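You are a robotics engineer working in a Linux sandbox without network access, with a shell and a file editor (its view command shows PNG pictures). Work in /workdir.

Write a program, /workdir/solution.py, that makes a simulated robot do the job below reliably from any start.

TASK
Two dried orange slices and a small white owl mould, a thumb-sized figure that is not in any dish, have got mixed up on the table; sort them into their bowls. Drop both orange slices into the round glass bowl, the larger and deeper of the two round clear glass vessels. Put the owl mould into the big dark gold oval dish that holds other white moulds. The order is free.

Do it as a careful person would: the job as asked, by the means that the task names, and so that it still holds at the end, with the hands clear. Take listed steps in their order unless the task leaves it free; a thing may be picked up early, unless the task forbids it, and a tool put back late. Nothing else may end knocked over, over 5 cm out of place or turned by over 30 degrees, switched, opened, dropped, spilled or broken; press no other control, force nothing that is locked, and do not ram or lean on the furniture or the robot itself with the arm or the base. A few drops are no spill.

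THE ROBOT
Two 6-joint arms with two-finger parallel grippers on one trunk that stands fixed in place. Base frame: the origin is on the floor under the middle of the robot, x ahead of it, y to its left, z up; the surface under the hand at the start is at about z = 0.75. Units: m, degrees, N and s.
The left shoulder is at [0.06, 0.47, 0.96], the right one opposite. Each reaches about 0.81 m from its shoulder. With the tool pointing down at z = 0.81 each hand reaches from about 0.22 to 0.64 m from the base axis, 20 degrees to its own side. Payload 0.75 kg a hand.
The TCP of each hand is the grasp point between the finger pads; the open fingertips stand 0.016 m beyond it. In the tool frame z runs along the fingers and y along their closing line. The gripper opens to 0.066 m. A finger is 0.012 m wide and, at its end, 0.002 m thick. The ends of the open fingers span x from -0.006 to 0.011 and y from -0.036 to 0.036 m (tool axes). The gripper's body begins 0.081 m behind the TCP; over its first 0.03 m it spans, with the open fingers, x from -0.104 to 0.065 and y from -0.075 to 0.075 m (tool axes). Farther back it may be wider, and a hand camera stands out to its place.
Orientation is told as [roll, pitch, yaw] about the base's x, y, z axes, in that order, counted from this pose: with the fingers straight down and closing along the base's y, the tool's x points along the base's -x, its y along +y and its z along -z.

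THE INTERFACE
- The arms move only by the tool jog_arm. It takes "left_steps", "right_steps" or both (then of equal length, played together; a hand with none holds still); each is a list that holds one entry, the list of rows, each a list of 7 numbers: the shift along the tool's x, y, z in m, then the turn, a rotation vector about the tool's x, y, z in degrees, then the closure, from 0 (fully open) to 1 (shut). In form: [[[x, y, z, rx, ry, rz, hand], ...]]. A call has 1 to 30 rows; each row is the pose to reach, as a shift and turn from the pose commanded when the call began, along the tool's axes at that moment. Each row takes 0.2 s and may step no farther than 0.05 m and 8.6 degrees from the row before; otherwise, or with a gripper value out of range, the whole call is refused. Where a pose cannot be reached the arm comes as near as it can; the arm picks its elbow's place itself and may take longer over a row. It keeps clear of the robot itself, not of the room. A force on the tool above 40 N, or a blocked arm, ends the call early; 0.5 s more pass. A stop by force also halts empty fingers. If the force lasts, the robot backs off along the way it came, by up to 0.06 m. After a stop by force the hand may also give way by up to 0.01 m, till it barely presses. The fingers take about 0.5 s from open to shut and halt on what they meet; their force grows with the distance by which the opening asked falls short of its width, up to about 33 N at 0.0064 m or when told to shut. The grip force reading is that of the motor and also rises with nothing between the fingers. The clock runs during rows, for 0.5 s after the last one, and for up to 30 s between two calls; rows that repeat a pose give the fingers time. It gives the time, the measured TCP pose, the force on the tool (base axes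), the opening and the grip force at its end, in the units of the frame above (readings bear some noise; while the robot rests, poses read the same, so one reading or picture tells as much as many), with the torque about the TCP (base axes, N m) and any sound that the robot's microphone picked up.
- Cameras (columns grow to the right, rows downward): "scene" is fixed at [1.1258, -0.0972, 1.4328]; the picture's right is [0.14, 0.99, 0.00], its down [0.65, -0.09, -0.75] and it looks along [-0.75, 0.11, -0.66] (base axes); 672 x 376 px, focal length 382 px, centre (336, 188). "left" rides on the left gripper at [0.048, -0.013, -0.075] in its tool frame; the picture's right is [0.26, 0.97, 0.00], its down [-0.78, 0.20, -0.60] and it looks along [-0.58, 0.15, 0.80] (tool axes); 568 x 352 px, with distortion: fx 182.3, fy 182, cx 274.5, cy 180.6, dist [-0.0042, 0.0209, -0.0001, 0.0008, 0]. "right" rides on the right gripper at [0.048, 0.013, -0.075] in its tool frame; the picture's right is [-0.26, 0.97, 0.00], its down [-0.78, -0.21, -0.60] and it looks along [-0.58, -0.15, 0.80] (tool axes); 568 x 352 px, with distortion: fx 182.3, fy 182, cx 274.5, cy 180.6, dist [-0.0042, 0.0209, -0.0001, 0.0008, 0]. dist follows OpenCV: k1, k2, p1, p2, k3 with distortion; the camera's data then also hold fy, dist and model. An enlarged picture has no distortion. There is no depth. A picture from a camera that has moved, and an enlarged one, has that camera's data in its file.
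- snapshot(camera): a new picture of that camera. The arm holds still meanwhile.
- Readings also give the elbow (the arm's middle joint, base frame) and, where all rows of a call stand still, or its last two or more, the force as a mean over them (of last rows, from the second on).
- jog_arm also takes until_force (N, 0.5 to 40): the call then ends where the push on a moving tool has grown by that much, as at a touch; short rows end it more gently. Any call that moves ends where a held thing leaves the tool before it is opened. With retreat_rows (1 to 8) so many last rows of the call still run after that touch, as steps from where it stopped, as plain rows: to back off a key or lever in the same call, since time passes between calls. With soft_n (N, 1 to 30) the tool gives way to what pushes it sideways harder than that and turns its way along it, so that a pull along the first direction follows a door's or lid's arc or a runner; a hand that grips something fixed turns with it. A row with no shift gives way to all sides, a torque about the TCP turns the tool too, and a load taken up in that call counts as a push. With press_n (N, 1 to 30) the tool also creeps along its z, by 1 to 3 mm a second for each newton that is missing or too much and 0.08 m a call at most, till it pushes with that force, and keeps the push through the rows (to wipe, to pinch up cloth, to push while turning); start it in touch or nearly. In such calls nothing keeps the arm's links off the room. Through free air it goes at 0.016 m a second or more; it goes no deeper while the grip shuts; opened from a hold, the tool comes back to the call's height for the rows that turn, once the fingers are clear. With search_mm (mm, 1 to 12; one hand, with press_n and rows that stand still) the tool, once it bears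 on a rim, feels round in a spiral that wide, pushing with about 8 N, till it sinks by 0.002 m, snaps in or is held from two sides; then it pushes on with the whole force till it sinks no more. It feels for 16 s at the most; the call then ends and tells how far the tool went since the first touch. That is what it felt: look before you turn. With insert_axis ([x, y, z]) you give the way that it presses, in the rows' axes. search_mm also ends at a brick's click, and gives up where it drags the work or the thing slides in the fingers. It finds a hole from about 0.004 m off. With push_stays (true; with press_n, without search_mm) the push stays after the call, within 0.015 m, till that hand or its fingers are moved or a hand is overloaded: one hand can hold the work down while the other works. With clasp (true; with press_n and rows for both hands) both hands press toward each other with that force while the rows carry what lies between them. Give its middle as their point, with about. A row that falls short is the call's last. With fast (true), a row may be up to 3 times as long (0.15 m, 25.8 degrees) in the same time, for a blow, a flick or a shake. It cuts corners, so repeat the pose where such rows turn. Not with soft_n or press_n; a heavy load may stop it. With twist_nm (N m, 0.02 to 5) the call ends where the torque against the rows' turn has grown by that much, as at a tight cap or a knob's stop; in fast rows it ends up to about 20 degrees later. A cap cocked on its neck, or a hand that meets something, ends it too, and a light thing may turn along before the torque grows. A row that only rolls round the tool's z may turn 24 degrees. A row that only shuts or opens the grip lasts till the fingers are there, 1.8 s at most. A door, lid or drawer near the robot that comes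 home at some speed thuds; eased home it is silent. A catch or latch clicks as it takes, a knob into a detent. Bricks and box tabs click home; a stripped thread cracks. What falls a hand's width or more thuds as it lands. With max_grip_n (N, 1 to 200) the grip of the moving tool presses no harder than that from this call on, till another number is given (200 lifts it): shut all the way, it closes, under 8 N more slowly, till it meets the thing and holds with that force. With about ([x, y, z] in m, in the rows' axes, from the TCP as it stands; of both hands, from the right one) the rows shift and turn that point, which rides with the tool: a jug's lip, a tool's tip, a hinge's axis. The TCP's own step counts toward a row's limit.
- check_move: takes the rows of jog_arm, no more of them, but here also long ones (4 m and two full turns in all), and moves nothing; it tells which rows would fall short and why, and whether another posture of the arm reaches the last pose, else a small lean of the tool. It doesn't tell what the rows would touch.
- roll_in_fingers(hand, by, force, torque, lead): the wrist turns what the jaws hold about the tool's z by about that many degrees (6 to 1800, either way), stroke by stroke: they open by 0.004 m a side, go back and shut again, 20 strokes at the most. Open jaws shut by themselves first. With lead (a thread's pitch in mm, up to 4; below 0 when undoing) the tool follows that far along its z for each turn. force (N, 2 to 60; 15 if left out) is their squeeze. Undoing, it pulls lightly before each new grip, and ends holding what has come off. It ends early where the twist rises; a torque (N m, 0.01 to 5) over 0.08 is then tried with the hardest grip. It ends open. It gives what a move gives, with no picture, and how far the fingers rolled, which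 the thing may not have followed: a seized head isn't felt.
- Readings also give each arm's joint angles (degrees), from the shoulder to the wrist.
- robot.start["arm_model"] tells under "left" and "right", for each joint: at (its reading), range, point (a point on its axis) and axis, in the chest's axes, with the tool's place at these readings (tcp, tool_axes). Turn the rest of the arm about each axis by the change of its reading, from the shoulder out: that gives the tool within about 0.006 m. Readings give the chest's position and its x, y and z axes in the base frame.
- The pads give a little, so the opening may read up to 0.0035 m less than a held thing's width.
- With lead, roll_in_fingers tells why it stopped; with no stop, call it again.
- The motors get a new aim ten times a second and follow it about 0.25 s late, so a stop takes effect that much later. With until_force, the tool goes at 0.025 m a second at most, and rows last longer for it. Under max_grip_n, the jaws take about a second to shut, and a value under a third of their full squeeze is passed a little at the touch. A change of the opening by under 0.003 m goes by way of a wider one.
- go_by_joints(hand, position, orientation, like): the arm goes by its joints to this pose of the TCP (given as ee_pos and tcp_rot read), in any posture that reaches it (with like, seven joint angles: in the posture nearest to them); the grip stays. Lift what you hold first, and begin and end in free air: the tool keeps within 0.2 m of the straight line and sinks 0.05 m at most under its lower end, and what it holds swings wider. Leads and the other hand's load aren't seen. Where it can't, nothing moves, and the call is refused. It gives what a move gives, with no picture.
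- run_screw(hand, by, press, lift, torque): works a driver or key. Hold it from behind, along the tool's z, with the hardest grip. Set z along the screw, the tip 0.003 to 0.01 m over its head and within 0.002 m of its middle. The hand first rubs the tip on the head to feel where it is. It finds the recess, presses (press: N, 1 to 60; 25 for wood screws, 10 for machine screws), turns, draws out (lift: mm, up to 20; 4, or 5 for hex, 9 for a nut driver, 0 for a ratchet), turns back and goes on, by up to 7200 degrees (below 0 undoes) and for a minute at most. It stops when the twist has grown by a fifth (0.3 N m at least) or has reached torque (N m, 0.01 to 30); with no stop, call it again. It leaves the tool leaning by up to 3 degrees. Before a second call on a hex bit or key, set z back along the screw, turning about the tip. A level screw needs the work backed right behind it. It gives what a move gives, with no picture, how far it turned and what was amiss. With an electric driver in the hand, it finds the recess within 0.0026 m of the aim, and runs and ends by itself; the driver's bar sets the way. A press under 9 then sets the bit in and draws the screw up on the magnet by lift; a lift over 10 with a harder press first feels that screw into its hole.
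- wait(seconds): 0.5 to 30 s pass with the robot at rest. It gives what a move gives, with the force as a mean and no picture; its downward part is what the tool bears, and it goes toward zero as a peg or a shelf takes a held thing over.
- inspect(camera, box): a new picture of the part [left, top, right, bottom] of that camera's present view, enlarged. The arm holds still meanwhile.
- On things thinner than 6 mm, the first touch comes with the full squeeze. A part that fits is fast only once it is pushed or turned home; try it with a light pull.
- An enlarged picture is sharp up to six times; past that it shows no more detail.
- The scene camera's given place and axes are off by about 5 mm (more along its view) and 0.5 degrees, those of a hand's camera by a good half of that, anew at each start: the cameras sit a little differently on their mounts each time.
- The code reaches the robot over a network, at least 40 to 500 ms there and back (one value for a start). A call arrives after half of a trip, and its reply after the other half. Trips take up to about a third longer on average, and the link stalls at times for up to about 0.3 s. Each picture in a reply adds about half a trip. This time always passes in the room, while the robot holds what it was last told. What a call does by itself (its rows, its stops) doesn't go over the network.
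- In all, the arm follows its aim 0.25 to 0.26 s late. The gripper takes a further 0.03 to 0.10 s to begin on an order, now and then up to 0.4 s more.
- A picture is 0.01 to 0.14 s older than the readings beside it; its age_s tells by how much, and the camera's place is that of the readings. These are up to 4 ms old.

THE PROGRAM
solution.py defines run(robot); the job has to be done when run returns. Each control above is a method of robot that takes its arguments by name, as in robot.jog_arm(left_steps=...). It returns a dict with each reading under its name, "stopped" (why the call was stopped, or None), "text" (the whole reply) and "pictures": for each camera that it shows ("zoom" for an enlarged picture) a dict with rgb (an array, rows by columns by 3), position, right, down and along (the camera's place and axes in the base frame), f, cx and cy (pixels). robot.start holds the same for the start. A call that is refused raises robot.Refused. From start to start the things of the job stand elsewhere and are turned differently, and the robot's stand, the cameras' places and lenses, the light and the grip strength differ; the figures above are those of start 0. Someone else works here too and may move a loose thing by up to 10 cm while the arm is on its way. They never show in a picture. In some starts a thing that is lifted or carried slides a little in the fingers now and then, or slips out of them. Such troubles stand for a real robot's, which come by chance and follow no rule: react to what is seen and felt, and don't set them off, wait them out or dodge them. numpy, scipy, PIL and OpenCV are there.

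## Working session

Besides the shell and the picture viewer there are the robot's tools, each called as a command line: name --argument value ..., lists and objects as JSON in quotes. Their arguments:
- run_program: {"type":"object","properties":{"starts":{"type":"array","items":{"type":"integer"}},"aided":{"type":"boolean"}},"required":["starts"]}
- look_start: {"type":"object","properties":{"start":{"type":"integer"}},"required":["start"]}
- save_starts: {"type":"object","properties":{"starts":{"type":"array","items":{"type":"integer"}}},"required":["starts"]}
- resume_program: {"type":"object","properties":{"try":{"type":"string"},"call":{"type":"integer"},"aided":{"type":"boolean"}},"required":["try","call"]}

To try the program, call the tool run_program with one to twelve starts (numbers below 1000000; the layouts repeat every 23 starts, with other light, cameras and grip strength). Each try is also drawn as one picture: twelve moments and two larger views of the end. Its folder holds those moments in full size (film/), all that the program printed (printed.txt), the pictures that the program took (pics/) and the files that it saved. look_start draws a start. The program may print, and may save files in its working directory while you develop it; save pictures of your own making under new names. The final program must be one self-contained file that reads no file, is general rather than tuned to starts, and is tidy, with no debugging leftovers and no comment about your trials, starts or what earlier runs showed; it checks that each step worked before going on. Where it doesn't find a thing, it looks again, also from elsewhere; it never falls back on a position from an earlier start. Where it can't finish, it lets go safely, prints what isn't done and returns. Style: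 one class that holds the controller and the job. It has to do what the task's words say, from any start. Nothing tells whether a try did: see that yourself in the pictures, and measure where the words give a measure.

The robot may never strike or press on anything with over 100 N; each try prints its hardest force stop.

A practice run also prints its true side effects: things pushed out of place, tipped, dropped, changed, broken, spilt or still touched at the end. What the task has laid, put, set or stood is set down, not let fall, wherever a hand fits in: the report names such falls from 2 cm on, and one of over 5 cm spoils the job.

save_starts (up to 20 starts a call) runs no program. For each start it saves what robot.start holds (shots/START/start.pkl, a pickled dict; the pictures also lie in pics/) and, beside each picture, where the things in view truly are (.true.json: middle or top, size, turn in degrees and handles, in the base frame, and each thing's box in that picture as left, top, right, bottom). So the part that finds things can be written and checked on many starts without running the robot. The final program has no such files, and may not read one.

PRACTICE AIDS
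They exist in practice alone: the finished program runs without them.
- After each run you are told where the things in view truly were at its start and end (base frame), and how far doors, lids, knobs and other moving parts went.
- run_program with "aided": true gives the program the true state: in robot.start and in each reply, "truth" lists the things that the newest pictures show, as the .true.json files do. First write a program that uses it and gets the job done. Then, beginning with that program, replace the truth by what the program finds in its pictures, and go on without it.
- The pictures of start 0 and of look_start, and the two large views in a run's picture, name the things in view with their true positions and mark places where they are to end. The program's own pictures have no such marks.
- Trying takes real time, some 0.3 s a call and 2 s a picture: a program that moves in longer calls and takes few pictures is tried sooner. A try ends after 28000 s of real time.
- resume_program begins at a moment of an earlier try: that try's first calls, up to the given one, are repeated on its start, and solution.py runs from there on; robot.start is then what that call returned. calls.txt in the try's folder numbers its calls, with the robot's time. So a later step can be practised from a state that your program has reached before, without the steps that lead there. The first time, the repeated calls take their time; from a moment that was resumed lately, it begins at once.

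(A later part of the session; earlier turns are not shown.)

```bash
cd /workdir && cat src/e_job.py; cat dev/tail.py
```

```text
# ---------------------------------------------------------------- the controller and the job

WORK = (0.17, 0.80, -0.45, 0.45)  # where things are looked for
OBSTACLES = ("cup", "bottle", "square glass", "tealight glass")
LOOKS = {"owl": ("standing owl", "lying owl"),
         "slice": ("large slice", "small slice", "upturned large slice", "upturned small slice")}
VESSELS = {"owl": "dish", "slice": "bowl"}
GRASPS = {  # opening before the grasp, opening asked for, range of the held width, squeeze, heights of the looks
    "owl": Record(opening=0.052, shut=0.015, widths=(0.022, 0.036), force=15, looks=(0.06, 0.048)),
    "slice": Record(opening=0.054, shut=0.028, widths=(0.0295, 0.042), force=5, looks=(0.045, 0.016)),
}
LEANS = (-10, 0, 6, 12, 18, 24, 30, 35)
FAR_BOX, NEAR_BOX = (132, 0, 416, 176), (62, 0, 488, 264)  # parts of a hand's picture
RIM = TABLE + 0.072  # of the bowl
RELEASE = 0.014  # how far the fingers open to let go
ROUNDS = 16


class Sorter:
    """Controls both arms and does the job.

    Poses are (position, axes) on the map.  A step that has not worked raises RuntimeError."""

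    def __init__(self, robot):
        self.robot, self.state = robot, robot.start
        self.arms = {hand: make_arm(robot.start, hand) for hand in SIDE}
        self.scene = self.chart = self.litter = self.room = None
        self.known, self.loose, self.moulds, self.empty_places = {}, [], [], []
        self.wanted, self.lifted = {"owl": 1, "slice": 2}, set()

    # ------------------------------------------------------------ readings

    def joints(self, hand):
        return np.radians(self.state[hand + "_joint angles"])[JOINTS]

    def opening(self, hand):
        return self.state[hand + "_gripper_width"]

    def read_pose(self, hand):
        rot = Rotation.from_euler("xyz", self.state[hand + "_tcp_rot"], degrees=True).as_matrix()
        return np.array(self.state[hand + "_ee_pos"]), rot @ DOWN

    def pose(self, hand):
        (pos, rot), error = self.read_pose(hand), self.arms[hand].error
        return pos + error[:3], turn(error[3:]) @ rot

    def holds(self, hand):
        load = self.arms[hand].load
        return bool(load) and load.grasp.widths[0] < self.opening(hand) < load.grasp.widths[1]

    def check_hold(self, hand):
        if not self.holds(hand):
            raise RuntimeError(f"the {self.arms[hand].load.thing.kind} is not between the fingers")

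    # ------------------------------------------------------------ moving

    def send(self, hand, aims, **options):
        """Command these joint angles one after the other, as rows of tool steps."""
        arm, steps = self.arms[hand], []
        for before, aim in zip([arm.aim] + aims, aims):
            (pos, rot, _), (next_pos, next_rot, _) = forward(arm, before), forward(arm, aim)
            size = max(np.linalg.norm(next_pos - pos) / 0.04, np.linalg.norm(turn_vector(rot.T @ next_rot)) / 0.11)
            steps += list(np.linspace(before, aim, int(size) + 2)[1:])
        for part in np.array_split(steps, len(steps) // 30 + 1):
            pos, rot, _ = forward(arm, arm.aim)
            rows = [np.r_[(next_pos - pos) @ rot, np.degrees(turn_vector(rot.T @ next_rot)), arm.closure].tolist()
                    for next_pos, next_rot, _ in (forward(arm, aim) for aim in part)]
            self.state = self.robot.jog_arm(**{hand + "_steps": [rows]}, **options)
            arm.aim = self.joints(hand) + arm.lead.mean(0) if self.state["stopped"] else part[-1]
            if self.state["stopped"]:
                raise RuntimeError(f"the {hand} arm was stopped: {self.state['stopped']}")

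    def glide(self, hand, poses, pace=0.03, learn=True):
        """Go through these poses in straight lines, leading each joint by its play."""
        arm = self.arms[hand]
        angles = passed = self.joints(hand)
        here, aim, aims = forward(arm, angles)[:2], arm.aim, []
        moved, rising = np.zeros(6, bool), np.zeros(6, int)
        for pos, rot in poses:
            rot = turn(-arm.error[3:]) @ rot
            goal = within_reach(arm, pos - arm.error[:3], rot), rot
            size = max(np.linalg.norm(goal[0] - here[0]), np.linalg.norm(turn_vector(rot @ here[1].T)) / 4)
            for share in np.linspace(0, 1, int(1.4 * size / pace) + 2)[1:]:
                angles = inverse(arm, *between(here, goal, share * share * (3 - 2 * share)), angles)
                moves = np.abs(angles - passed) > 0.001
                moved, rising = moved | moves, np.where(moves, angles > passed, rising)
                aim, passed = np.where(moves, (angles + arm.lead[rising, range(6)], angles), (aim, passed))
                aims.append(aim)
            here = goal
        self.send(hand, aims + [aim] * 2)
        if learn:
            lead = np.clip(aim - self.joints(hand), *(PLAY[rising, range(6)] + [[-0.025], [0.025]]))
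            arm.lead[rising[moved], moved.nonzero()[0]] = lead[moved]

    def settle(self, hand, pos, rot, tolerance=0.002):
        """Go straight to a pose and correct what the hand then lacks."""
        for _ in range(4):
            self.glide(hand, [(pos, rot)], pace=0.015)
            miss = self.pose(hand)[0] - pos
            if np.hypot(*miss[:2]) < tolerance and abs(miss[2]) < 2 * tolerance:
                return
        if np.linalg.norm(miss) > 4 * tolerance:
            raise RuntimeError(f"the {hand} hand does not get to its place")

    def touch_down(self, hand, pos, rot, leeway):
        """Sink toward a pose until the hand stays behind its aim, at most the leeway above it, and ease the push."""
        arm = self.arms[hand]
        self.glide(hand, [(pos + leeway * UP, rot)], pace=0.01)
        last = self.pose(hand)[0][2]
        for level in np.arange(last - 0.003, pos[2] - 0.024, -0.0025):
            self.glide(hand, [(np.append(pos[:2], level), rot)], learn=False)
            reached = self.pose(hand)[0][2]
            if reached - level > 0.0045 and last - reached < 0.0015 and reached < pos[2] + leeway:
                here, axes, _ = forward(arm, self.joints(hand))
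                return self.send(hand, [inverse(arm, here - 0.002 * UP, axes, self.joints(hand)) + arm.lead.mean(0)])
            if reached - level > 0.012:
                raise RuntimeError("something is in the way under the hand")
            last = reached
        raise RuntimeError("nothing was felt under the hand")

    def travel(self, hand, pos, rot):
        """Rise, cross over and come down, on the way that is lowest and passes over the fewest things."""
        arm, start, goal = self.arms[hand], self.pose(hand), (pos, rot)
        points = np.concatenate([hand_points(self.opening(hand))] + ([arm.load.points] if arm.load else []))
        middle, half_turned = between(start, goal, 0.5)
        outward = (middle - arm.shoulder) * [1, 1, 0]
        if half_turned[:, 0] @ outward > 0.5 * np.linalg.norm(outward):
            half_turned = turn(np.pi * UP) @ half_turned
        ways = []
        for detour in (0, 0.12, -0.12, 0.25, -0.25, 0.4, -0.4):
            via = middle + detour * np.cross(UP, pos - start[0]), half_turned
            if detour and (via[0][0] < min(start[0][0], pos[0]) or stretch(arm, *via) > REACH):
                continue
            way = [between(*ends, share) for ends in ((start, via), (via, goal)) for share in np.linspace(0, 1, 12)]
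            hull = np.array([place + points @ axes.T for place, axes in way])
            lifts = (np.maximum(look_up(self.room[..., -1], ROOM, hull), TABLE + 0.02) - hull[..., 2]).max(1)
            level = max([place[2] + lift for (place, _), lift in zip(way, lifts) if lift > 0], default=TABLE)
            over = np.mean([look_up(self.room[..., -1], ROOM, place) > 0 for place, _ in way]) if arm.load else 0
            ways.append((level + 0.03 * abs(detour) + 0.15 * over, level, via))
        _, level, via = min(ways, key=lambda way: way[0])
        poses = [(np.append(place[:2], max(place[2], level)), axes) for place, axes in (start, via, goal)]
        self.glide(hand, poses + [goal], pace=0.025 if arm.load else 0.04)
        if arm.load:
            self.check_hold(hand)

    def grip(self, hand, opening, force=200):
        arm = self.arms[hand]
        arm.closure = 1 - min(opening / FULL_OPENING, 1)
        self.send(hand, [arm.aim] * 5, max_grip_n=force)

    def tuck(self, hand, aside=False):
        """Put the hand where it is out of the cameras' way, or out of the other hand's."""
        arm, side = self.arms[hand], SIDE[hand]
        pos = np.array([0.27, 0.52 * side, 1.08] if aside else [0.14, 0.25 * side, 1.06])
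        rot = tool_axes(0 if aside else -60 * side, 0)
        if arm.aim is not None:
            if np.linalg.norm(self.read_pose(hand)[0] - pos) < 0.04:
                return
            self.travel(hand, pos, rot)
        angles = Rotation.from_matrix(rot @ DOWN).as_euler("xyz", degrees=True)
        self.state = self.robot.go_by_joints(hand=hand, position=pos.tolist(), orientation=angles.tolist())
        arm.aim, arm.lead = inverse(arm, pos, rot, self.joints(hand)), PLAY.copy()

    # ------------------------------------------------------------ looking

    def picture(self, camera, box):
        return make_view(self.robot.inspect(camera=camera, box=[int(edge) for edge in box])["pictures"]["zoom"])

    def look_scene(self, area):
        """The scene camera's view of an area, joined from enlarged parts."""
        whole = make_view(self.robot.start["pictures"]["scene"])
        size = np.array(whole.mask.shape[::-1])
        pixels = np.clip(project(whole, list(product(area[:2], area[2:], (TABLE, TABLE + 0.04)))), 0, size)
        part = size / 3
        low = np.minimum(pixels.min(0), size - part)
        high = np.maximum(pixels.max(0) - part, low)
        corners = product(*(np.linspace(a, b, int(n) + 1) for a, b, n in zip(low, high, np.ceil((high - low) / (part - 2)))))
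        view = join_tiles([self.picture("scene", [*corner, *(corner + part)]) for corner in corners])
        return altered(view, pos=self.scene.pos, rot=self.scene.rot) if self.scene else view

    def hand_picture(self, hand, box):
        """The hand's view as the readings place it, without the fingers and what they hold."""
        view, (pos, rot), load = self.picture(hand, box), self.read_pose(hand), self.arms[hand].load
        for part in finger_corners(self.opening(hand)) + ([load.points] if load else []):
            hide(view, pos + part @ rot.T, 0.04)
        return view

    def place_view(self, hand, view, tcp, doubt):
        """Match a hand's view to the map, and take from that how far the hand is from its readings."""
        arm = self.arms[hand]
        guess = shifted(view, arm.error, tcp)
        for wider in sorted({doubt, 0.015}):
            fitted = register(guess, tcp + arm.error[:3], self.chart, wider)
            if fitted:
                arm.error = np.r_[arm.error[:3] + fitted.change[:3], turn_vector(fitted.rot @ view.rot.T)]
                return fitted
        return guess

    def look(self, hand, doubt):
        return self.place_view(hand, self.hand_picture(hand, NEAR_BOX), self.read_pose(hand)[0], doubt)

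    def look_around(self, middle):
        """Pictures from above by both hands, each as (hand, view as read, TCP as read)."""
        pictures = []
        for hand, side in SIDE.items():
            for ahead, aside, heading in ((0.18, 0.16, -25), (0.03, -0.04, -35), (0.0, 0.17, -15)):
                for lean in range(5, 45, 5):
                    rot = tool_axes(heading * side, lean)
                    sight, camera = rot @ [-0.19, 0, 0.98], rot @ [0.048, -0.013 * side, -0.075]
                    pos = on_plane(np.array([middle + ahead, aside * side, TABLE]), sight, 1.05 + camera[2]) - camera
                    if stretch(self.arms[hand], pos, rot) < 0.565:
                        break
                self.travel(hand, pos, rot)
                pictures.append((hand, self.hand_picture(hand, FAR_BOX), self.read_pose(hand)[0]))
            self.tuck(hand)
        return pictures

    # ------------------------------------------------------------ keeping track of the things

    def draw_room(self, without=None):
        things = [thing for thing in [*self.known.values(), *self.loose] if thing is not without]
        bodies = [drawn(thing.body + self.moulds * (thing.kind == "dish"), thing.xy, thing.yaw) for thing in things]
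        self.room = make_room(np.max([drawn([PLATFORM])] + bodies, 0))

    def stands_free(self, thing):
        return not any(lies_in(thing.xy, other.body[0] * 0.85, other) for other in self.known.values())

    def find_again(self, thing, views, reach=0.012):
        """Tell whether the views show a thing within this reach of where it was, and if so, note its place."""
        matches = find_any(views, LOOKS["slice"] if thing.kind == "slice" else [thing.name], around(thing.xy, reach))
        for match in sorted(matches, key=lambda match: distance(match, thing)):
            faint = thing.score >= 1 and match.score > 0.6 and distance(match, thing) < 0.004
            if (faint or match.score >= 1) and (thing.kind not in LOOKS or self.stands_free(match)):
                thing.xy, thing.yaw = match.xy, thing.yaw + (match.yaw - thing.yaw + np.pi / 2) % np.pi - np.pi / 2
                return True
        return False

    def has_moved(self, thing, view=None):
        """Find a thing again in a hand's view, or a vessel with the scene camera; tell whether it has moved."""
        before = thing.xy
        if not (view and self.find_again(thing, [view])):
            view = self.look_scene(around(before, 0.2)) if thing.kind in VESSELS.values() else view
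            if not any(self.find_again(thing, [view], reach) for reach in (0.012, 0.12)):
                self.empty_places.append(before)
                raise RuntimeError(f"the {thing.kind} is not seen where it was")
        return np.linalg.norm(thing.xy - before) > 0.007

    def owl_is_in_dish(self, scene):
        """Whether something pale has joined the moulds in the dish."""
        dish = self.known["dish"]
        now, before = (drawn(moulds, dish.xy, dish.yaw) for moulds in (mould_tiers(scene, dish), self.moulds))
        return ((now > 0) & (cv2.dilate(before, disc(0.006)) == 0)).sum() * ROOM.step ** 2 > 0.0005

    def find_loose(self, views, least):
        """Find what is still to be sorted, taking scores from `least` on; tell whether all of it is seen."""
        if "owl" in self.lifted and "dish" in self.known and self.owl_is_in_dish(views[0]):
            self.wanted["owl"] = 0
        self.loose = []
        for kind in ("owl", "slice") if self.wanted["owl"] else ("slice",):
            matches = [match for match in find_any(views, LOOKS[kind], WORK) if self.stands_free(match)
                       and sum(np.linalg.norm(match.xy - xy) < 0.015 for xy in self.empty_places) < 2]
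            if kind == "slice":
                self.wanted[kind] = max(self.wanted[kind], sum(match.score >= 1 for match in matches[:2]))
< truncated lines 266-284 >
...iew] for view in views], WORK)
        self.litter = litter_map(views)
        return views

    def find_fixture(self, name, sets_of_views, area):
        """Find a vessel or an obstacle: where it was, or else anywhere, in one set of views after the other."""
        if name in self.known and self.find_again(self.known[name], sets_of_views[0]):
            return
        self.known.pop(name, None)
        for views in sets_of_views:
            for thing in find(views, name, area, 1):
                if thing.score >= 1:
                    self.known[name] = thing
                    if name == "dish":
                        self.moulds = mould_tiers(sets_of_views[0][0], thing)
                    return

    def take_stock(self, thorough):
        """See how things stand: with the scene camera, and if that leaves a doubt, with the hands' too."""
        for hand in SIDE:
            self.tuck(hand)
        scene = self.look_scene(WORK)
        self.chart = make_chart(scene)
        if thorough or not (all([self.find_again(thing, [scene]) for thing in self.known.values()])
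                            and self.find_loose([scene], 1)):
            self.find_loose(self.survey(scene), 0.75)
        self.draw_room()

    # ------------------------------------------------------------ planning

    def stance_at(self, hand, thing, places, points, leans, headings=None):
        """The best stance for taking this thing from one of these places on the table, or for leaving it there."""
        tips = np.array([[0, -0.03, 0.016], [0, 0.03, 0.016]])
        return best_stance(self.arms[hand], self.room, lambda rot: grasp_place(thing, places, rot), points, leans,
                           headings, lambda spots, rot: look_up(self.litter, ROOM, spots[:, None] + tips @ rot.T).sum(1))

    def free_places(self, places):
        """Those of the places that have the most room around them."""
        gaps = cv2.distanceTransform((self.room[..., 1] == 0).astype(np.uint8), cv2.DIST_L2, 5) * ROOM.step
        gaps = np.minimum(look_up(gaps, ROOM, places), 0.05)
        best = np.argsort(-gaps)[:40]
        return places[best[gaps[best] > 0.018]]

    def plan_bowl(self, hand, thing):
        over_rim = lambda rot: grasp_place(thing, self.known["bowl"].xy[None], rot, RIM + 0.004)
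        points = hand_points(0.046)
        return best_stance(self.arms[hand], self.room, over_rim, points[points[:, 2] < -0.02], LEANS[1:])

    def plan_dish(self, hand, thing, lean):
        dish = self.known["dish"]
        places = lattice(np.arange(-0.1, 0.11, 0.006))[:, :2] + dish.xy
        places = self.free_places(places[[lies_in(xy, DISH_FLOOR, dish) for xy in places]])
        return best_stance(self.arms[hand], self.room, lambda rot: grasp_place(thing, places, rot),
                           np.r_[hand_points(0.03 + RELEASE), held_points(thing, lean)], [lean])

    def plan_relay(self, hand, thing, lean):
        """A clear place on the table, toward the thing's vessel, that both hands reach with ease."""
        toward = self.known[VESSELS[thing.kind]].xy - thing.xy
        places = np.array([thing.xy + share * toward + [ahead, 0]
                           for share, ahead in product(np.linspace(0.1, 0.9, 17), np.linspace(0, 0.1, 6))])
        near = np.linalg.norm(places[:, None] - [arm.shoulder[:2] for arm in self.arms.values()], axis=2).max(1) < 0.61
        clean = look_up(cv2.dilate(self.litter, disc(0.025)), ROOM, places) < 0.9
        points = np.r_[hand_points(GRASPS[thing.kind].opening), held_points(thing, lean)]
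        return self.stance_at(hand, thing, self.free_places(places[near & clean]), points, [lean])

    def plan(self, thing):
        """The hand, the grasp and the end of the way for a thing: its vessel, or the other hand's reach."""
        if VESSELS[thing.kind] not in self.known:
            raise RuntimeError(f"the {VESSELS[thing.kind]} is not found")
        self.draw_room(without=thing)
        headings = np.degrees(thing.yaw) + np.array([-6, 0, 6, 174, 180, 186]) if thing.name == "lying owl" else None
        points, plans = hand_points(GRASPS[thing.kind].opening), []
        for hand in SIDE:
            drop = self.plan_bowl(hand, thing) if thing.kind == "slice" else None
            for lean in LEANS:
                grasp = self.stance_at(hand, thing, thing.xy[None], points, [lean], headings)
                if np.isfinite(grasp.cost):
                    end = drop or self.plan_dish(hand, thing, lean)
                    plans.append(Record(hand=hand, grasp=grasp, end=end, relay=False, cost=grasp.cost + end.cost))
        if min([plan.cost for plan in plans], default=0) > 8:
            for plan in list(plans):
                end = self.plan_relay(plan.hand, thing, plan.grasp.lean)
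                plans.append(altered(plan, end=end, relay=True, cost=plan.grasp.cost + end.cost + 5))
        plans = [plan for plan in plans if np.isfinite(plan.cost)]
        if not plans:
            raise RuntimeError(f"no hand can take the {thing.kind} to its place")
        return min(plans, key=lambda plan: plan.cost)

    # ------------------------------------------------------------ the steps

    def approach(self, thing):
        """Come down over a thing with open fingers, following it if it is moved; give the plan."""
        grasp = GRASPS[thing.kind]
        for _ in range(5):
            plan = self.plan(thing)
            hand, rot = plan.hand, plan.grasp.rot
            for other, side in SIDE.items():
                if other != hand:
                    self.tuck(other, aside=np.linalg.norm(thing.xy - [0.14, 0.25 * side]) < 0.3)
            self.arms[hand].closure = 1 - grasp.opening / FULL_OPENING
            self.draw_room()
            self.travel(hand, plan.grasp.pos - 0.14 * rot[:, 2], rot)
            if self.has_moved(thing, self.look(hand, 0.006)):
                continue
            for move, above in zip((self.travel, self.settle), grasp.looks):
                move(hand, grasp_place(thing, thing.xy, rot) + above * UP, rot)
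                if self.has_moved(thing, self.look(hand, 0.003)):
                    self.rise(hand)
                    break
            else:
                return plan
        raise RuntimeError(f"the {thing.kind} does not stay in its place")

    def pick(self, thing, hand, stance):
        arm, grasp, rot = self.arms[hand], GRASPS[thing.kind], stance.rot
        pos = grasp_place(thing, thing.xy, rot)
        if thing.kind == "slice":
            self.touch_down(hand, pos, rot, 0.009)
        else:
            for above in (0.022, 0.0):
                self.settle(hand, pos + above * UP, rot)
        self.grip(hand, grasp.shut, grasp.force)
        here = self.pose(hand)[0]
        arm.load = Record(thing=thing, grasp=grasp, points=held_points(thing, stance.lean), home=(here, rot),
                          offset=(here - pos) * UP)
        self.check_hold(hand)
        self.loose = [other for other in self.loose if other is not thing]
        self.lifted.add(thing.kind)
        self.draw_room()
        self.glide(hand, [(here + 0.025 * UP, rot)], pace=0.01)
        self.check_hold(hand)

    def rise(self, hand):
        pos, rot = self.pose(hand)
        self.glide(hand, [(pos + 0.07 * UP, rot)], pace=0.015)

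    def let_go(self, hand):
        self.grip(hand, self.opening(hand) + RELEASE)
        self.arms[hand].load = None
        self.rise(hand)

    def set_down(self, hand, pos, rot):
        """Lower what the hand holds until it rests, and leave it there."""
        for above in (0.04, 0.024):
            self.settle(hand, pos + above * UP, rot, 0.003)
        self.check_hold(hand)
        self.touch_down(hand, pos, rot, 0.014)
        self.let_go(hand)

    def put_on_table(self, hand, pos, rot):
        self.travel(hand, pos + 0.05 * UP, rot)
        self.look(hand, 0.006)
        self.set_down(hand, pos, rot)

    def drop_into_bowl(self, hand):
        bowl, load = self.known["bowl"], self.arms[hand].load
        for _ in range(5):
            self.draw_room()
            stance = self.plan_bowl(hand, load.thing)
            if not np.isfinite(stance.cost):
                raise RuntimeError("the bowl is out of this hand's reach")
            rot = stance.rot
            self.travel(hand, stance.pos - 0.08 * rot[:, 2], rot)
            if self.has_moved(bowl, self.look(hand, 0.006)):
                continue
            self.settle(hand, grasp_place(load.thing, bowl.xy, rot, RIM + 0.035), rot, 0.003)
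            if self.has_moved(bowl, self.look(hand, 0.003)):
                continue
            for above in (0.018, 0.004):
                self.settle(hand, grasp_place(load.thing, bowl.xy, rot, RIM + above) + load.offset, rot)
            self.check_hold(hand)
            self.let_go(hand)
            self.wanted["slice"] -= 1
            return
        raise RuntimeError("the bowl does not stay in its place")

    def put_into_dish(self, hand, lean):
        load = self.arms[hand].load
        for _ in range(5):
            self.draw_room()
            stance = self.plan_dish(hand, load.thing, lean)
            if not np.isfinite(stance.cost):
                raise RuntimeError("this hand finds no room in the dish")
            self.travel(hand, stance.pos + 0.055 * UP, stance.rot)
            if not self.has_moved(self.known["dish"]):
                return self.set_down(hand, stance.pos + load.offset, stance.rot)
        raise RuntimeError("the dish does not stay in its place")

    def sort(self, thing):
        plan = self.approach(thing)
        self.pick(thing, plan.hand, plan.grasp)
        if plan.relay:
            self.put_on_table(plan.hand, plan.end.pos + self.arms[plan.hand].load.offset, plan.end.rot)
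        elif thing.kind == "slice":
            self.drop_into_bowl(plan.hand)
        else:
            self.put_into_dish(plan.hand, plan.grasp.lean)

    def recover(self):
        """Put back what a hand still holds, and lift the hands clear of the things."""
        for hand, arm in self.arms.items():
            with suppress(RuntimeError, self.robot.Refused):
                if self.holds(hand):
                    self.put_on_table(hand, *arm.load.home)
            with suppress(RuntimeError, self.robot.Refused):
                if arm.load:
                    self.let_go(hand)
                elif self.pose(hand)[0][2] < TABLE + 0.12:
                    self.rise(hand)
            arm.load = None

    def run(self):
        setbacks = 0
        for count in range(ROUNDS + 1):
            try:
                self.take_stock(thorough=not count or setbacks > 0)
                if not self.loose or count == ROUNDS:
                    break
                self.sort(self.loose[setbacks // 3 % len(self.loose)])
                setbacks = 0
            except (RuntimeError, self.robot.Refused) as setback:
                print("Looking again:", setback)
                setbacks += 1
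                self.recover()
        for kind, count in self.wanted.items():
            if count:
                print(f"Not done: {count} {kind} not seen to go into the {VESSELS[kind]}.")


def run(robot):
    Sorter(robot).run()


# ================================================================ development logging
import pickle as _pk, time as _tm, traceback as _tb
np.set_printoptions(precision=1, suppress=True, linewidth=200)
_LOG = open("dev_log.txt", "w"); _VIEWS = []; _CALLS = [0]; _ME = []


def _p(*a):
    t = _ME[0].state["time_s"] if _ME else 0
    print(f"[{_CALLS[0]:3d} {t:6.1f}]", *a, file=_LOG, flush=True)


def _mm(x):
    return np.asarray(x) * 1000


class _Rob:
    def __init__(self, robot):
        self._r = robot; self.start = robot.start; self.Refused = robot.Refused

    def __getattr__(self, name):
        f = getattr(self._r, name)

        def g(**k):
            _CALLS[0] += 1
            return f(**k)
        return g


def _wrap(name, before=None, after=None):
    old = getattr(Sorter, name)

    def new(self, *a, **k):
        if before: before(self, *a, **k)
        t = _tm.process_time()
        try:
            r = old(self, *a, **k)
        except Exception as e:
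            _p("  !!", name, repr(e), [s.opening(h) for s in _ME for h in SIDE]); raise
        if after: after(self, r, _tm.process_time() - t, *a, **k)
        return r
    setattr(Sorter, name, new)


def _th(t):
    return f"{t.name.replace(' ','_')}({t.xy[0]*1000:.0f},{t.xy[1]*1000:.0f} y{np.degrees(t.yaw):.0f} s{t.score:.2f})"


def _st(s):
    return f"pos{_mm(s.pos)} lean{s.lean} gap{s.gap*1000:.0f} cost{s.cost:.1f} head{np.degrees(np.arctan2(-s.rot[1,0],-s.rot[0,0])):.0f}" if np.isfinite(s.cost) else "none"


def _miss(self, hand, pos, rot):
    p, r = self.pose(hand)
    return f"miss{_mm(p - pos)} rot{np.degrees(turn_vector(r @ rot.T))} F{np.array(self.state[hand + '_ft_force'])} w{self.opening(hand)*1000:.1f}"


def _keep(self, r, dt, hand, view, tcp, doubt):
    e = self.arms[hand].error
    _VIEWS.append(dict(call=_CALLS[0], hand=hand, view=r, pose=self.pose(hand), opening=self.opening(hand)))
    _p("  view", len(_VIEWS) - 1, hand, "n", len(getattr(r, "rays", [])), "err", _mm(e[:3]), np.degrees(e[3:]), f"cpu{dt:.1f}")


_wrap("place_view", after=_keep)
_wrap("look_scene", after=lambda s, r, dt, *a: _VIEWS.append(dict(call=_CALLS[0], hand="scene", view=r)))
_wrap("take_stock", after=lambda s, r, dt, *a, **k: _p("STOCK", s.wanted, *map(_th, s.loose), "|", *map(_th, s.known.values())))
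_wrap("plan", after=lambda s, r, dt, t: _p("PLAN", _th(t), r.hand, "relay" * r.relay, _st(r.grasp), "->", _st(r.end), f"cpu{dt:.1f}"))
_wrap("has_moved", after=lambda s, r, dt, t, *a, **k: _p("  spot", _th(t), "MOVED" * bool(r), _LAST[0]))
_LAST = [None]; _fa = find_any


def find_any(*a):
    r = _fa(*a); _LAST[0] = " ".join(_th(t) for t in r[:3]); return r


_wrap("survey", before=lambda s, *a: _p("SURVEY"))
_wrap("find_again", after=lambda s, r, dt, t, *a: r or _p("  unseen", _th(t), _LAST[0]))
_wrap("owl_is_in_dish", after=lambda s, r, dt, *a: r or _p("  owl not in dish"))
_wrap("rise", after=lambda s, r, dt, *a: 0)
_wrap("settle", after=lambda s, r, dt, h, p, rot, *a: _p("  settle", _mm(p), _miss(s, h, p, rot)))
_wrap("travel", after=lambda s, r, dt, h, p, rot: _p(" travel", h, _mm(p), _miss(s, h, p, rot), f"cpu{dt:.1f}"))
_wrap("touch_down", after=lambda s, r, dt, h, p, rot, *a, **k: _p("  touch", _mm(p), _miss(s, h, p, rot)))
_wrap("grip", after=lambda s, r, dt, h, o, *a, **k: _p("  grip", o, f"w{s.opening(h)*1000:.1f} f{s.state[h+'_gripper_force']}"))
_wrap("check_hold", after=lambda s, r, dt, h: _p(f"  hold w{s.opening(h)*1000:.1f} f{s.state[h+'_gripper_force']}"))


def run(robot):
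    sorter = Sorter(_Rob(robot)); _ME.append(sorter)
    try:
        sorter.run()
    except Exception:
        _p(_tb.format_exc()); print(_tb.format_exc()[-400:])
    _p("END")
    _pk.dump(_VIEWS, open("views.pkl", "wb"))
```

```bash
cd /workdir && sed -n 255,290p src/e_job.py; grep "PLAN\|touch\|grip\|!!\|hold\|MOVED" runs/013_start4/dev_log.txt | cut -c1-190 | head -90
```

```text
    def find_loose(self, views, least):
        """Find what is still to be sorted, taking scores from `least` on; tell whether all of it is seen."""
        if "owl" in self.lifted and "dish" in self.known and self.owl_is_in_dish(views[0]):
            self.wanted["owl"] = 0
        self.loose = []
        for kind in ("owl", "slice") if self.wanted["owl"] else ("slice",):
            matches = [match for match in find_any(views, LOOKS[kind], WORK) if self.stands_free(match)
                       and sum(np.linalg.norm(match.xy - xy) < 0.015 for xy in self.empty_places) < 2]
            if kind == "slice":
                self.wanted[kind] = max(self.wanted[kind], sum(match.score >= 1 for match in matches[:2]))
            self.loose += [match for match in matches[:self.wanted[kind]] if match.score >= least]
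        return len(self.loose) == sum(self.wanted.values())

    def survey(self, scene):
        """Add the hands' views to the scene camera's, correct the map by them, and find all that stands there."""
        self.known["candle"] = find([scene], "candle", WORK)[0]
        self.draw_room()
        slices = [thing.xy[0] for thing in find_any([scene], LOOKS["slice"][:2], WORK) if thing.score >= 1]
        pictures = self.look_around(np.clip(np.mean(slices), 0.27, 0.42) if slices else 0.35)
        if self.scene is None:
            sightings = [(hand, view, tcp, register(view, tcp, self.chart, 0.015)) for hand, view, tcp in pictures]
            self.scene = scene = adjust_scene(scene, [sighting for sighting in sightings if sighting[3]])
            self.chart = make_chart(scene)
            self.known["candle"] = find([scene], "candle", WORK)[0]
        views = [scene] + [self.place_view(*picture, 0.015) for picture in pictures]
        for name in OBSTACLES:
            self.find_fixture(name, [views], (0.17, 0.77, *WORK[2:]))
        for name in VESSELS.values():
            self.find_fixture(name, [[view] for view in views], WORK)
        self.litter = litter_map(views)
        return views

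    def find_fixture(self, name, sets_of_views, area):
        """Find a vessel or an obstacle: where it was, or else anywhere, in one set of views after the other."""
        if name in self.known and self.find_again(self.known[name], sets_of_views[0]):
[ 27   37.3] PLAN standing_owl(219,144 y0 s1.58) left  pos[218.5 143.5 778. ] lean0 gap9 cost2.5 head-4 -> pos[532. 176. 778.] lean0 gap12 cost1.5 head-32 cpu1.0
[ 36   82.2]   grip 0.015 w27.8 f14.4
[ 36   82.2]   hold w27.8 f14.4
[ 37   84.0]   hold w25.1 f14.3
[ 39   91.4]   hold w25.1 f14.2
[ 43   91.4]   spot dish(558,114 y73 s1.33) MOVED dish(558,114 y73 s1.10) dish(600,144 y151 s0.71)
[ 44   93.9]   hold w25.1 f14.8
[ 50   97.6]   hold w24.5 f14.8
[ 56  104.8]   !! touch_down RuntimeError('something is in the way under the hand') [0.0245, 0.066]
[ 58  112.5]   hold w24.5 f14.7
[ 61  115.4]   hold w24.5 f14.6
[ 69  125.4]   !! touch_down RuntimeError('something is in the way under the hand') [0.026, 0.066]
[ 70  127.7]   grip 0.04 w40.2 f0.1
[ 98  169.5] PLAN standing_owl(216,138 y0 s1.57) left  pos[215.5 137.5 778. ] lean0 gap9 cost2.5 head3 -> pos[526.  165.5 778. ] lean0 gap12 cost1.6 head-24 cpu1.0
[110  212.7]   grip 0.015 w27.5 f14.8
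[110  212.7]   hold w27.5 f14.8
[111  214.5]   hold w27.5 f14.8
[113  222.6]   hold w26.9 f14.4
[119  225.9]   hold w26.9 f15.2
[129  237.4]   touch [526.  165.5 777.1] miss[ 1.2 -0.9 -0.1] rot[-0.1 -0.7 -0.2] F[11.2 -7.2  2. ] w26.2
[130  239.1]   grip 0.0402 w40.4 f0.0
[142  247.7] PLAN small_slice(231,-140 y0 s1.60) right  pos[ 230.5 -140.   767. ] lean0 gap0 cost10.1 head18 -> pos[ 275.8 -234.   843. ] lean0 gap22 cost0.3 head48 cpu0.5
[157  271.8]   touch [ 230.5 -140.   767. ] miss[-0.4  0.9 -0.5] rot[ 0.1 -0.  -0.3] F[ 0.4 -2.3  3.4] w54.6
[158  275.6]   grip 0.028 w32.0 f2.6
[158  275.6]   hold w32.0 f2.6
[159  277.5]   hold w32.0 f2.9
[160  281.6]   hold w31.6 f3.0
[165  287.3]   hold w31.6 f3.4
[166  289.1]   grip 0.0456 w45.7 f0.0
[178  295.3] PLAN large_slice(291,21 y0 s1.51) right  pos[288.9  21.1 767.9] lean12 gap16 cost1.3 head-3 -> pos[ 273.9 -228.4  843. ] lean0 gap22 cost0.3 head48 cpu0.2
[195  325.4]   touch [287.9  21.1 767.9] miss[0.4 2.4 0.5] rot[ 0.5 -0.4  0.3] F[ -5.6 -14.8   3.6] w54.0
[196  328.6]   grip 0.028 w28.1 f0.0
[196  328.6]   !! check_hold RuntimeError('the slice is not between the fingers') [0.0404, 0.0281]
[197  330.3]   grip 0.0421 w42.1 f0.0
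[227  377.2] PLAN large_slice(307,26 y0 s1.83) right  pos[303.4  26.1 768.1] lean18 gap12 cost2.1 head-11 -> pos[ 274.2 -223.5  843. ] lean0 gap22 cost0.3 head49 cpu0.3
[245  418.9]   touch [302.9  26.6 768.1] miss[0.3 2.7 0.9] rot[ 0.2 -0.3  0.3] F[1.7 4.7 1.6] w54.6
[246  423.7]   grip 0.028 w29.2 f1.7
[246  423.7]   !! check_hold RuntimeError('the slice is not between the fingers') [0.0404, 0.0292]
[247  425.4]   grip 0.0432 w43.2 f0.2
[277  473.3] PLAN large_slice(310,32 y0 s1.88) right  pos[307.   33.5 768.1] lean18 gap12 cost2.3 head-19 -> pos[ 274.2 -221.3  843. ] lean0 gap22 cost0.3 head49 cpu0.2
[293  514.3]   touch [307.   33.5 768.1] miss[1.4 2.6 2.1] rot[ 0.4 -0.4  0.5] F[ -5.1 -13.1   4.8] w54.4
[294  517.8]   grip 0.028 w32.4 f3.7
[294  517.8]   hold w32.4 f3.7
[296  521.8]   !! check_hold RuntimeError('the slice is not between the fingers') [0.0404, 0.0279]
[296  521.8]   !! travel RuntimeError('the slice is not between the fingers') [0.0404, 0.0279]
[297  524.0]   grip 0.0419 w42.0 f0.1
[327  571.9] PLAN large_slice(314,40 y0 s1.90) right  pos[309.3  40.4 768.1] lean24 gap12 cost2.4 head-11 -> pos[ 276.1 -214.9  843. ] lean0 gap22 cost0.3 head50 cpu0.2
[344  613.1]   touch [309.3  39.9 768.1] miss[2.1 2.7 3.9] rot[ 0.3 -0.2 -0.1] F[ 2.1  8.  -0.6] w54.0
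[345  616.1]   grip 0.028 w30.8 f3.5
[345  616.1]   hold w30.8 f3.5
[347  619.8]   !! check_hold RuntimeError('the slice is not between the fingers') [0.0404, 0.0274]
[347  619.8]   !! travel RuntimeError('the slice is not between the fingers') [0.0404, 0.0274]
[348  621.6]   grip 0.0414 w41.6 f0.2
[378  669.4] PLAN large_slice(318,44 y0 s1.85) right  pos[314.4  45.1 768.1] lean18 gap9 cost3.2 head-12 -> pos[ 276.5 -214.5  843. ] lean0 gap22 cost0.3 head50 cpu0.2
[396  711.1]   touch [314.4  44.6 768.1] miss[0.9 2.8 1.4] rot[ 0.7 -0.1 -0.2] F[ -6.8 -16.3   1.3] w53.6
[397  714.5]   grip 0.028 w28.9 f0.3
[397  714.5]   !! check_hold RuntimeError('the slice is not between the fingers') [0.0404, 0.0289]
[398  717.1]   grip 0.0429 w43.2 f0.1
[428  765.5] PLAN large_slice(323,57 y0 s1.90) left relay pos[318.7  59.  768.1] lean24 gap12 cost2.0 head-28 -> pos[302.1 -37.7 768.1] lean24 gap9 cost3.1 head-4 cpu0.6
[444  801.0]   touch [318.7  58.5 768.1] miss[ 2.8 -1.7 -1.6] rot[-0.1 -1.  -0.6] F[-0.2  1.9  1. ] w54.3
[445  804.2]   grip 0.028 w34.3 f4.1
[445  804.2]   hold w34.3 f4.1
[447  807.6]   grip 0.0427 w42.6 f0.0
[475  848.7] PLAN large_slice(325,54 y0 s1.94) left relay pos[320.7  56.  768.1] lean24 gap9 cost2.9 head-28 -> pos[303.4 -39.7 768.1] lean24 gap9 cost3.1 head-4 cpu0.6
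[488  880.2]   touch [320.7  55.5 768.1] miss[ 1.3 -2.1 -1.7] rot[-0.3 -0.4  0.1] F[-2.4  3.7  3.2] w53.5
[489  883.3]   grip 0.028 w33.9 f4.4
[489  883.3]   hold w33.9 f4.4
[491  887.3]   !! check_hold RuntimeError('the slice is not between the fingers') [0.0278, 0.0432]
[491  887.3]   !! travel RuntimeError('the slice is not between the fingers') [0.0278, 0.0432]
[492  890.1]   grip 0.0418 w41.4 f0.0
[520  931.0] PLAN large_slice(323,53 y0 s1.93) right  pos[318.8  53.4 768.1] lean24 gap3 cost7.5 head-12 -> pos[ 276.5 -214.9  843. ] lean0 gap22 cost0.3 head50 cpu0.2
[537  971.8]   touch [318.8  53.4 768.1] miss[0.3 1.2 1.6] rot[ 0.1 -0.5  0.4] F[ 0.6 -0.6  3. ] w54.3
[538  975.2]   grip 0.028 w32.3 f3.7
[538  975.2]   hold w32.3 f3.7
[539  977.6]   !! check_hold RuntimeError('the slice is not between the fingers') [0.0414, 0.028]
[540  979.3]   grip 0.042 w42.2 f0.1
[570 1027.5] PLAN large_slice(328,56 y0 s1.92) right  pos[323.3  56.4 768.1] lean24 gap0 cost11.5 head-12 -> pos[ 276.9 -212.6  843. ] lean0 gap22 cost0.3 head50 cpu0.5
[588 1068.0]   touch [323.3  55.9 768.1] miss[0.6 1.7 1.8] rot[ 0.2 -0.4  0. ] F[ -7.9 -23.9   3.1] w54.0
[589 1071.2]   grip 0.028 w29.4 f2.0
[589 1071.2]   !! check_hold RuntimeError('the slice is not between the fingers') [0.0414, 0.0294]
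[590 1073.4]   grip 0.0434 w43.3 f0.0
[620 1121.6] PLAN large_slice(332,58 y0 s1.84) left relay pos[327.7  60.4 767.9] lean30 gap3 cost7.1 head-27 -> pos[307.6 -37.  767.9] lean30 gap6 cost6.0 head4 cpu0.4
[638 1159.2]   touch [322.7  62.9 767.9] miss[ 0.5 -1.  -3.4] rot[-0.3 -0.3  0. ] F[-2.   4.9  0.8] w53.8
[639 1162.4]   grip 0.028 w30.0 f2.6
[639 1162.4]   hold w30.0 f2.6
[640 1164.2]   !! check_hold RuntimeError('the slice is not between the fingers') [0.0281, 0.0433]
[641 1166.0]   grip 0.0421 w42.2 f0.1
[669 1207.2] PLAN large_slice(332,55 y0 s1.87) left relay pos[327.2  57.4 767.9] lean30 gap3 cost7.1 head-27 -> pos[307.4 -38.4 767.9] lean30 gap9 cost3.5 head-3 cpu0.5
[684 1242.4]   touch [321.2  59.9 767.9] miss[ 2.5 -5.2 -3. ] rot[-1.1 -0.2  0.1] F[-4.3  8.4  4.9] w53.9
[685 1245.2]   grip 0.028 w35.3 f2.7
```

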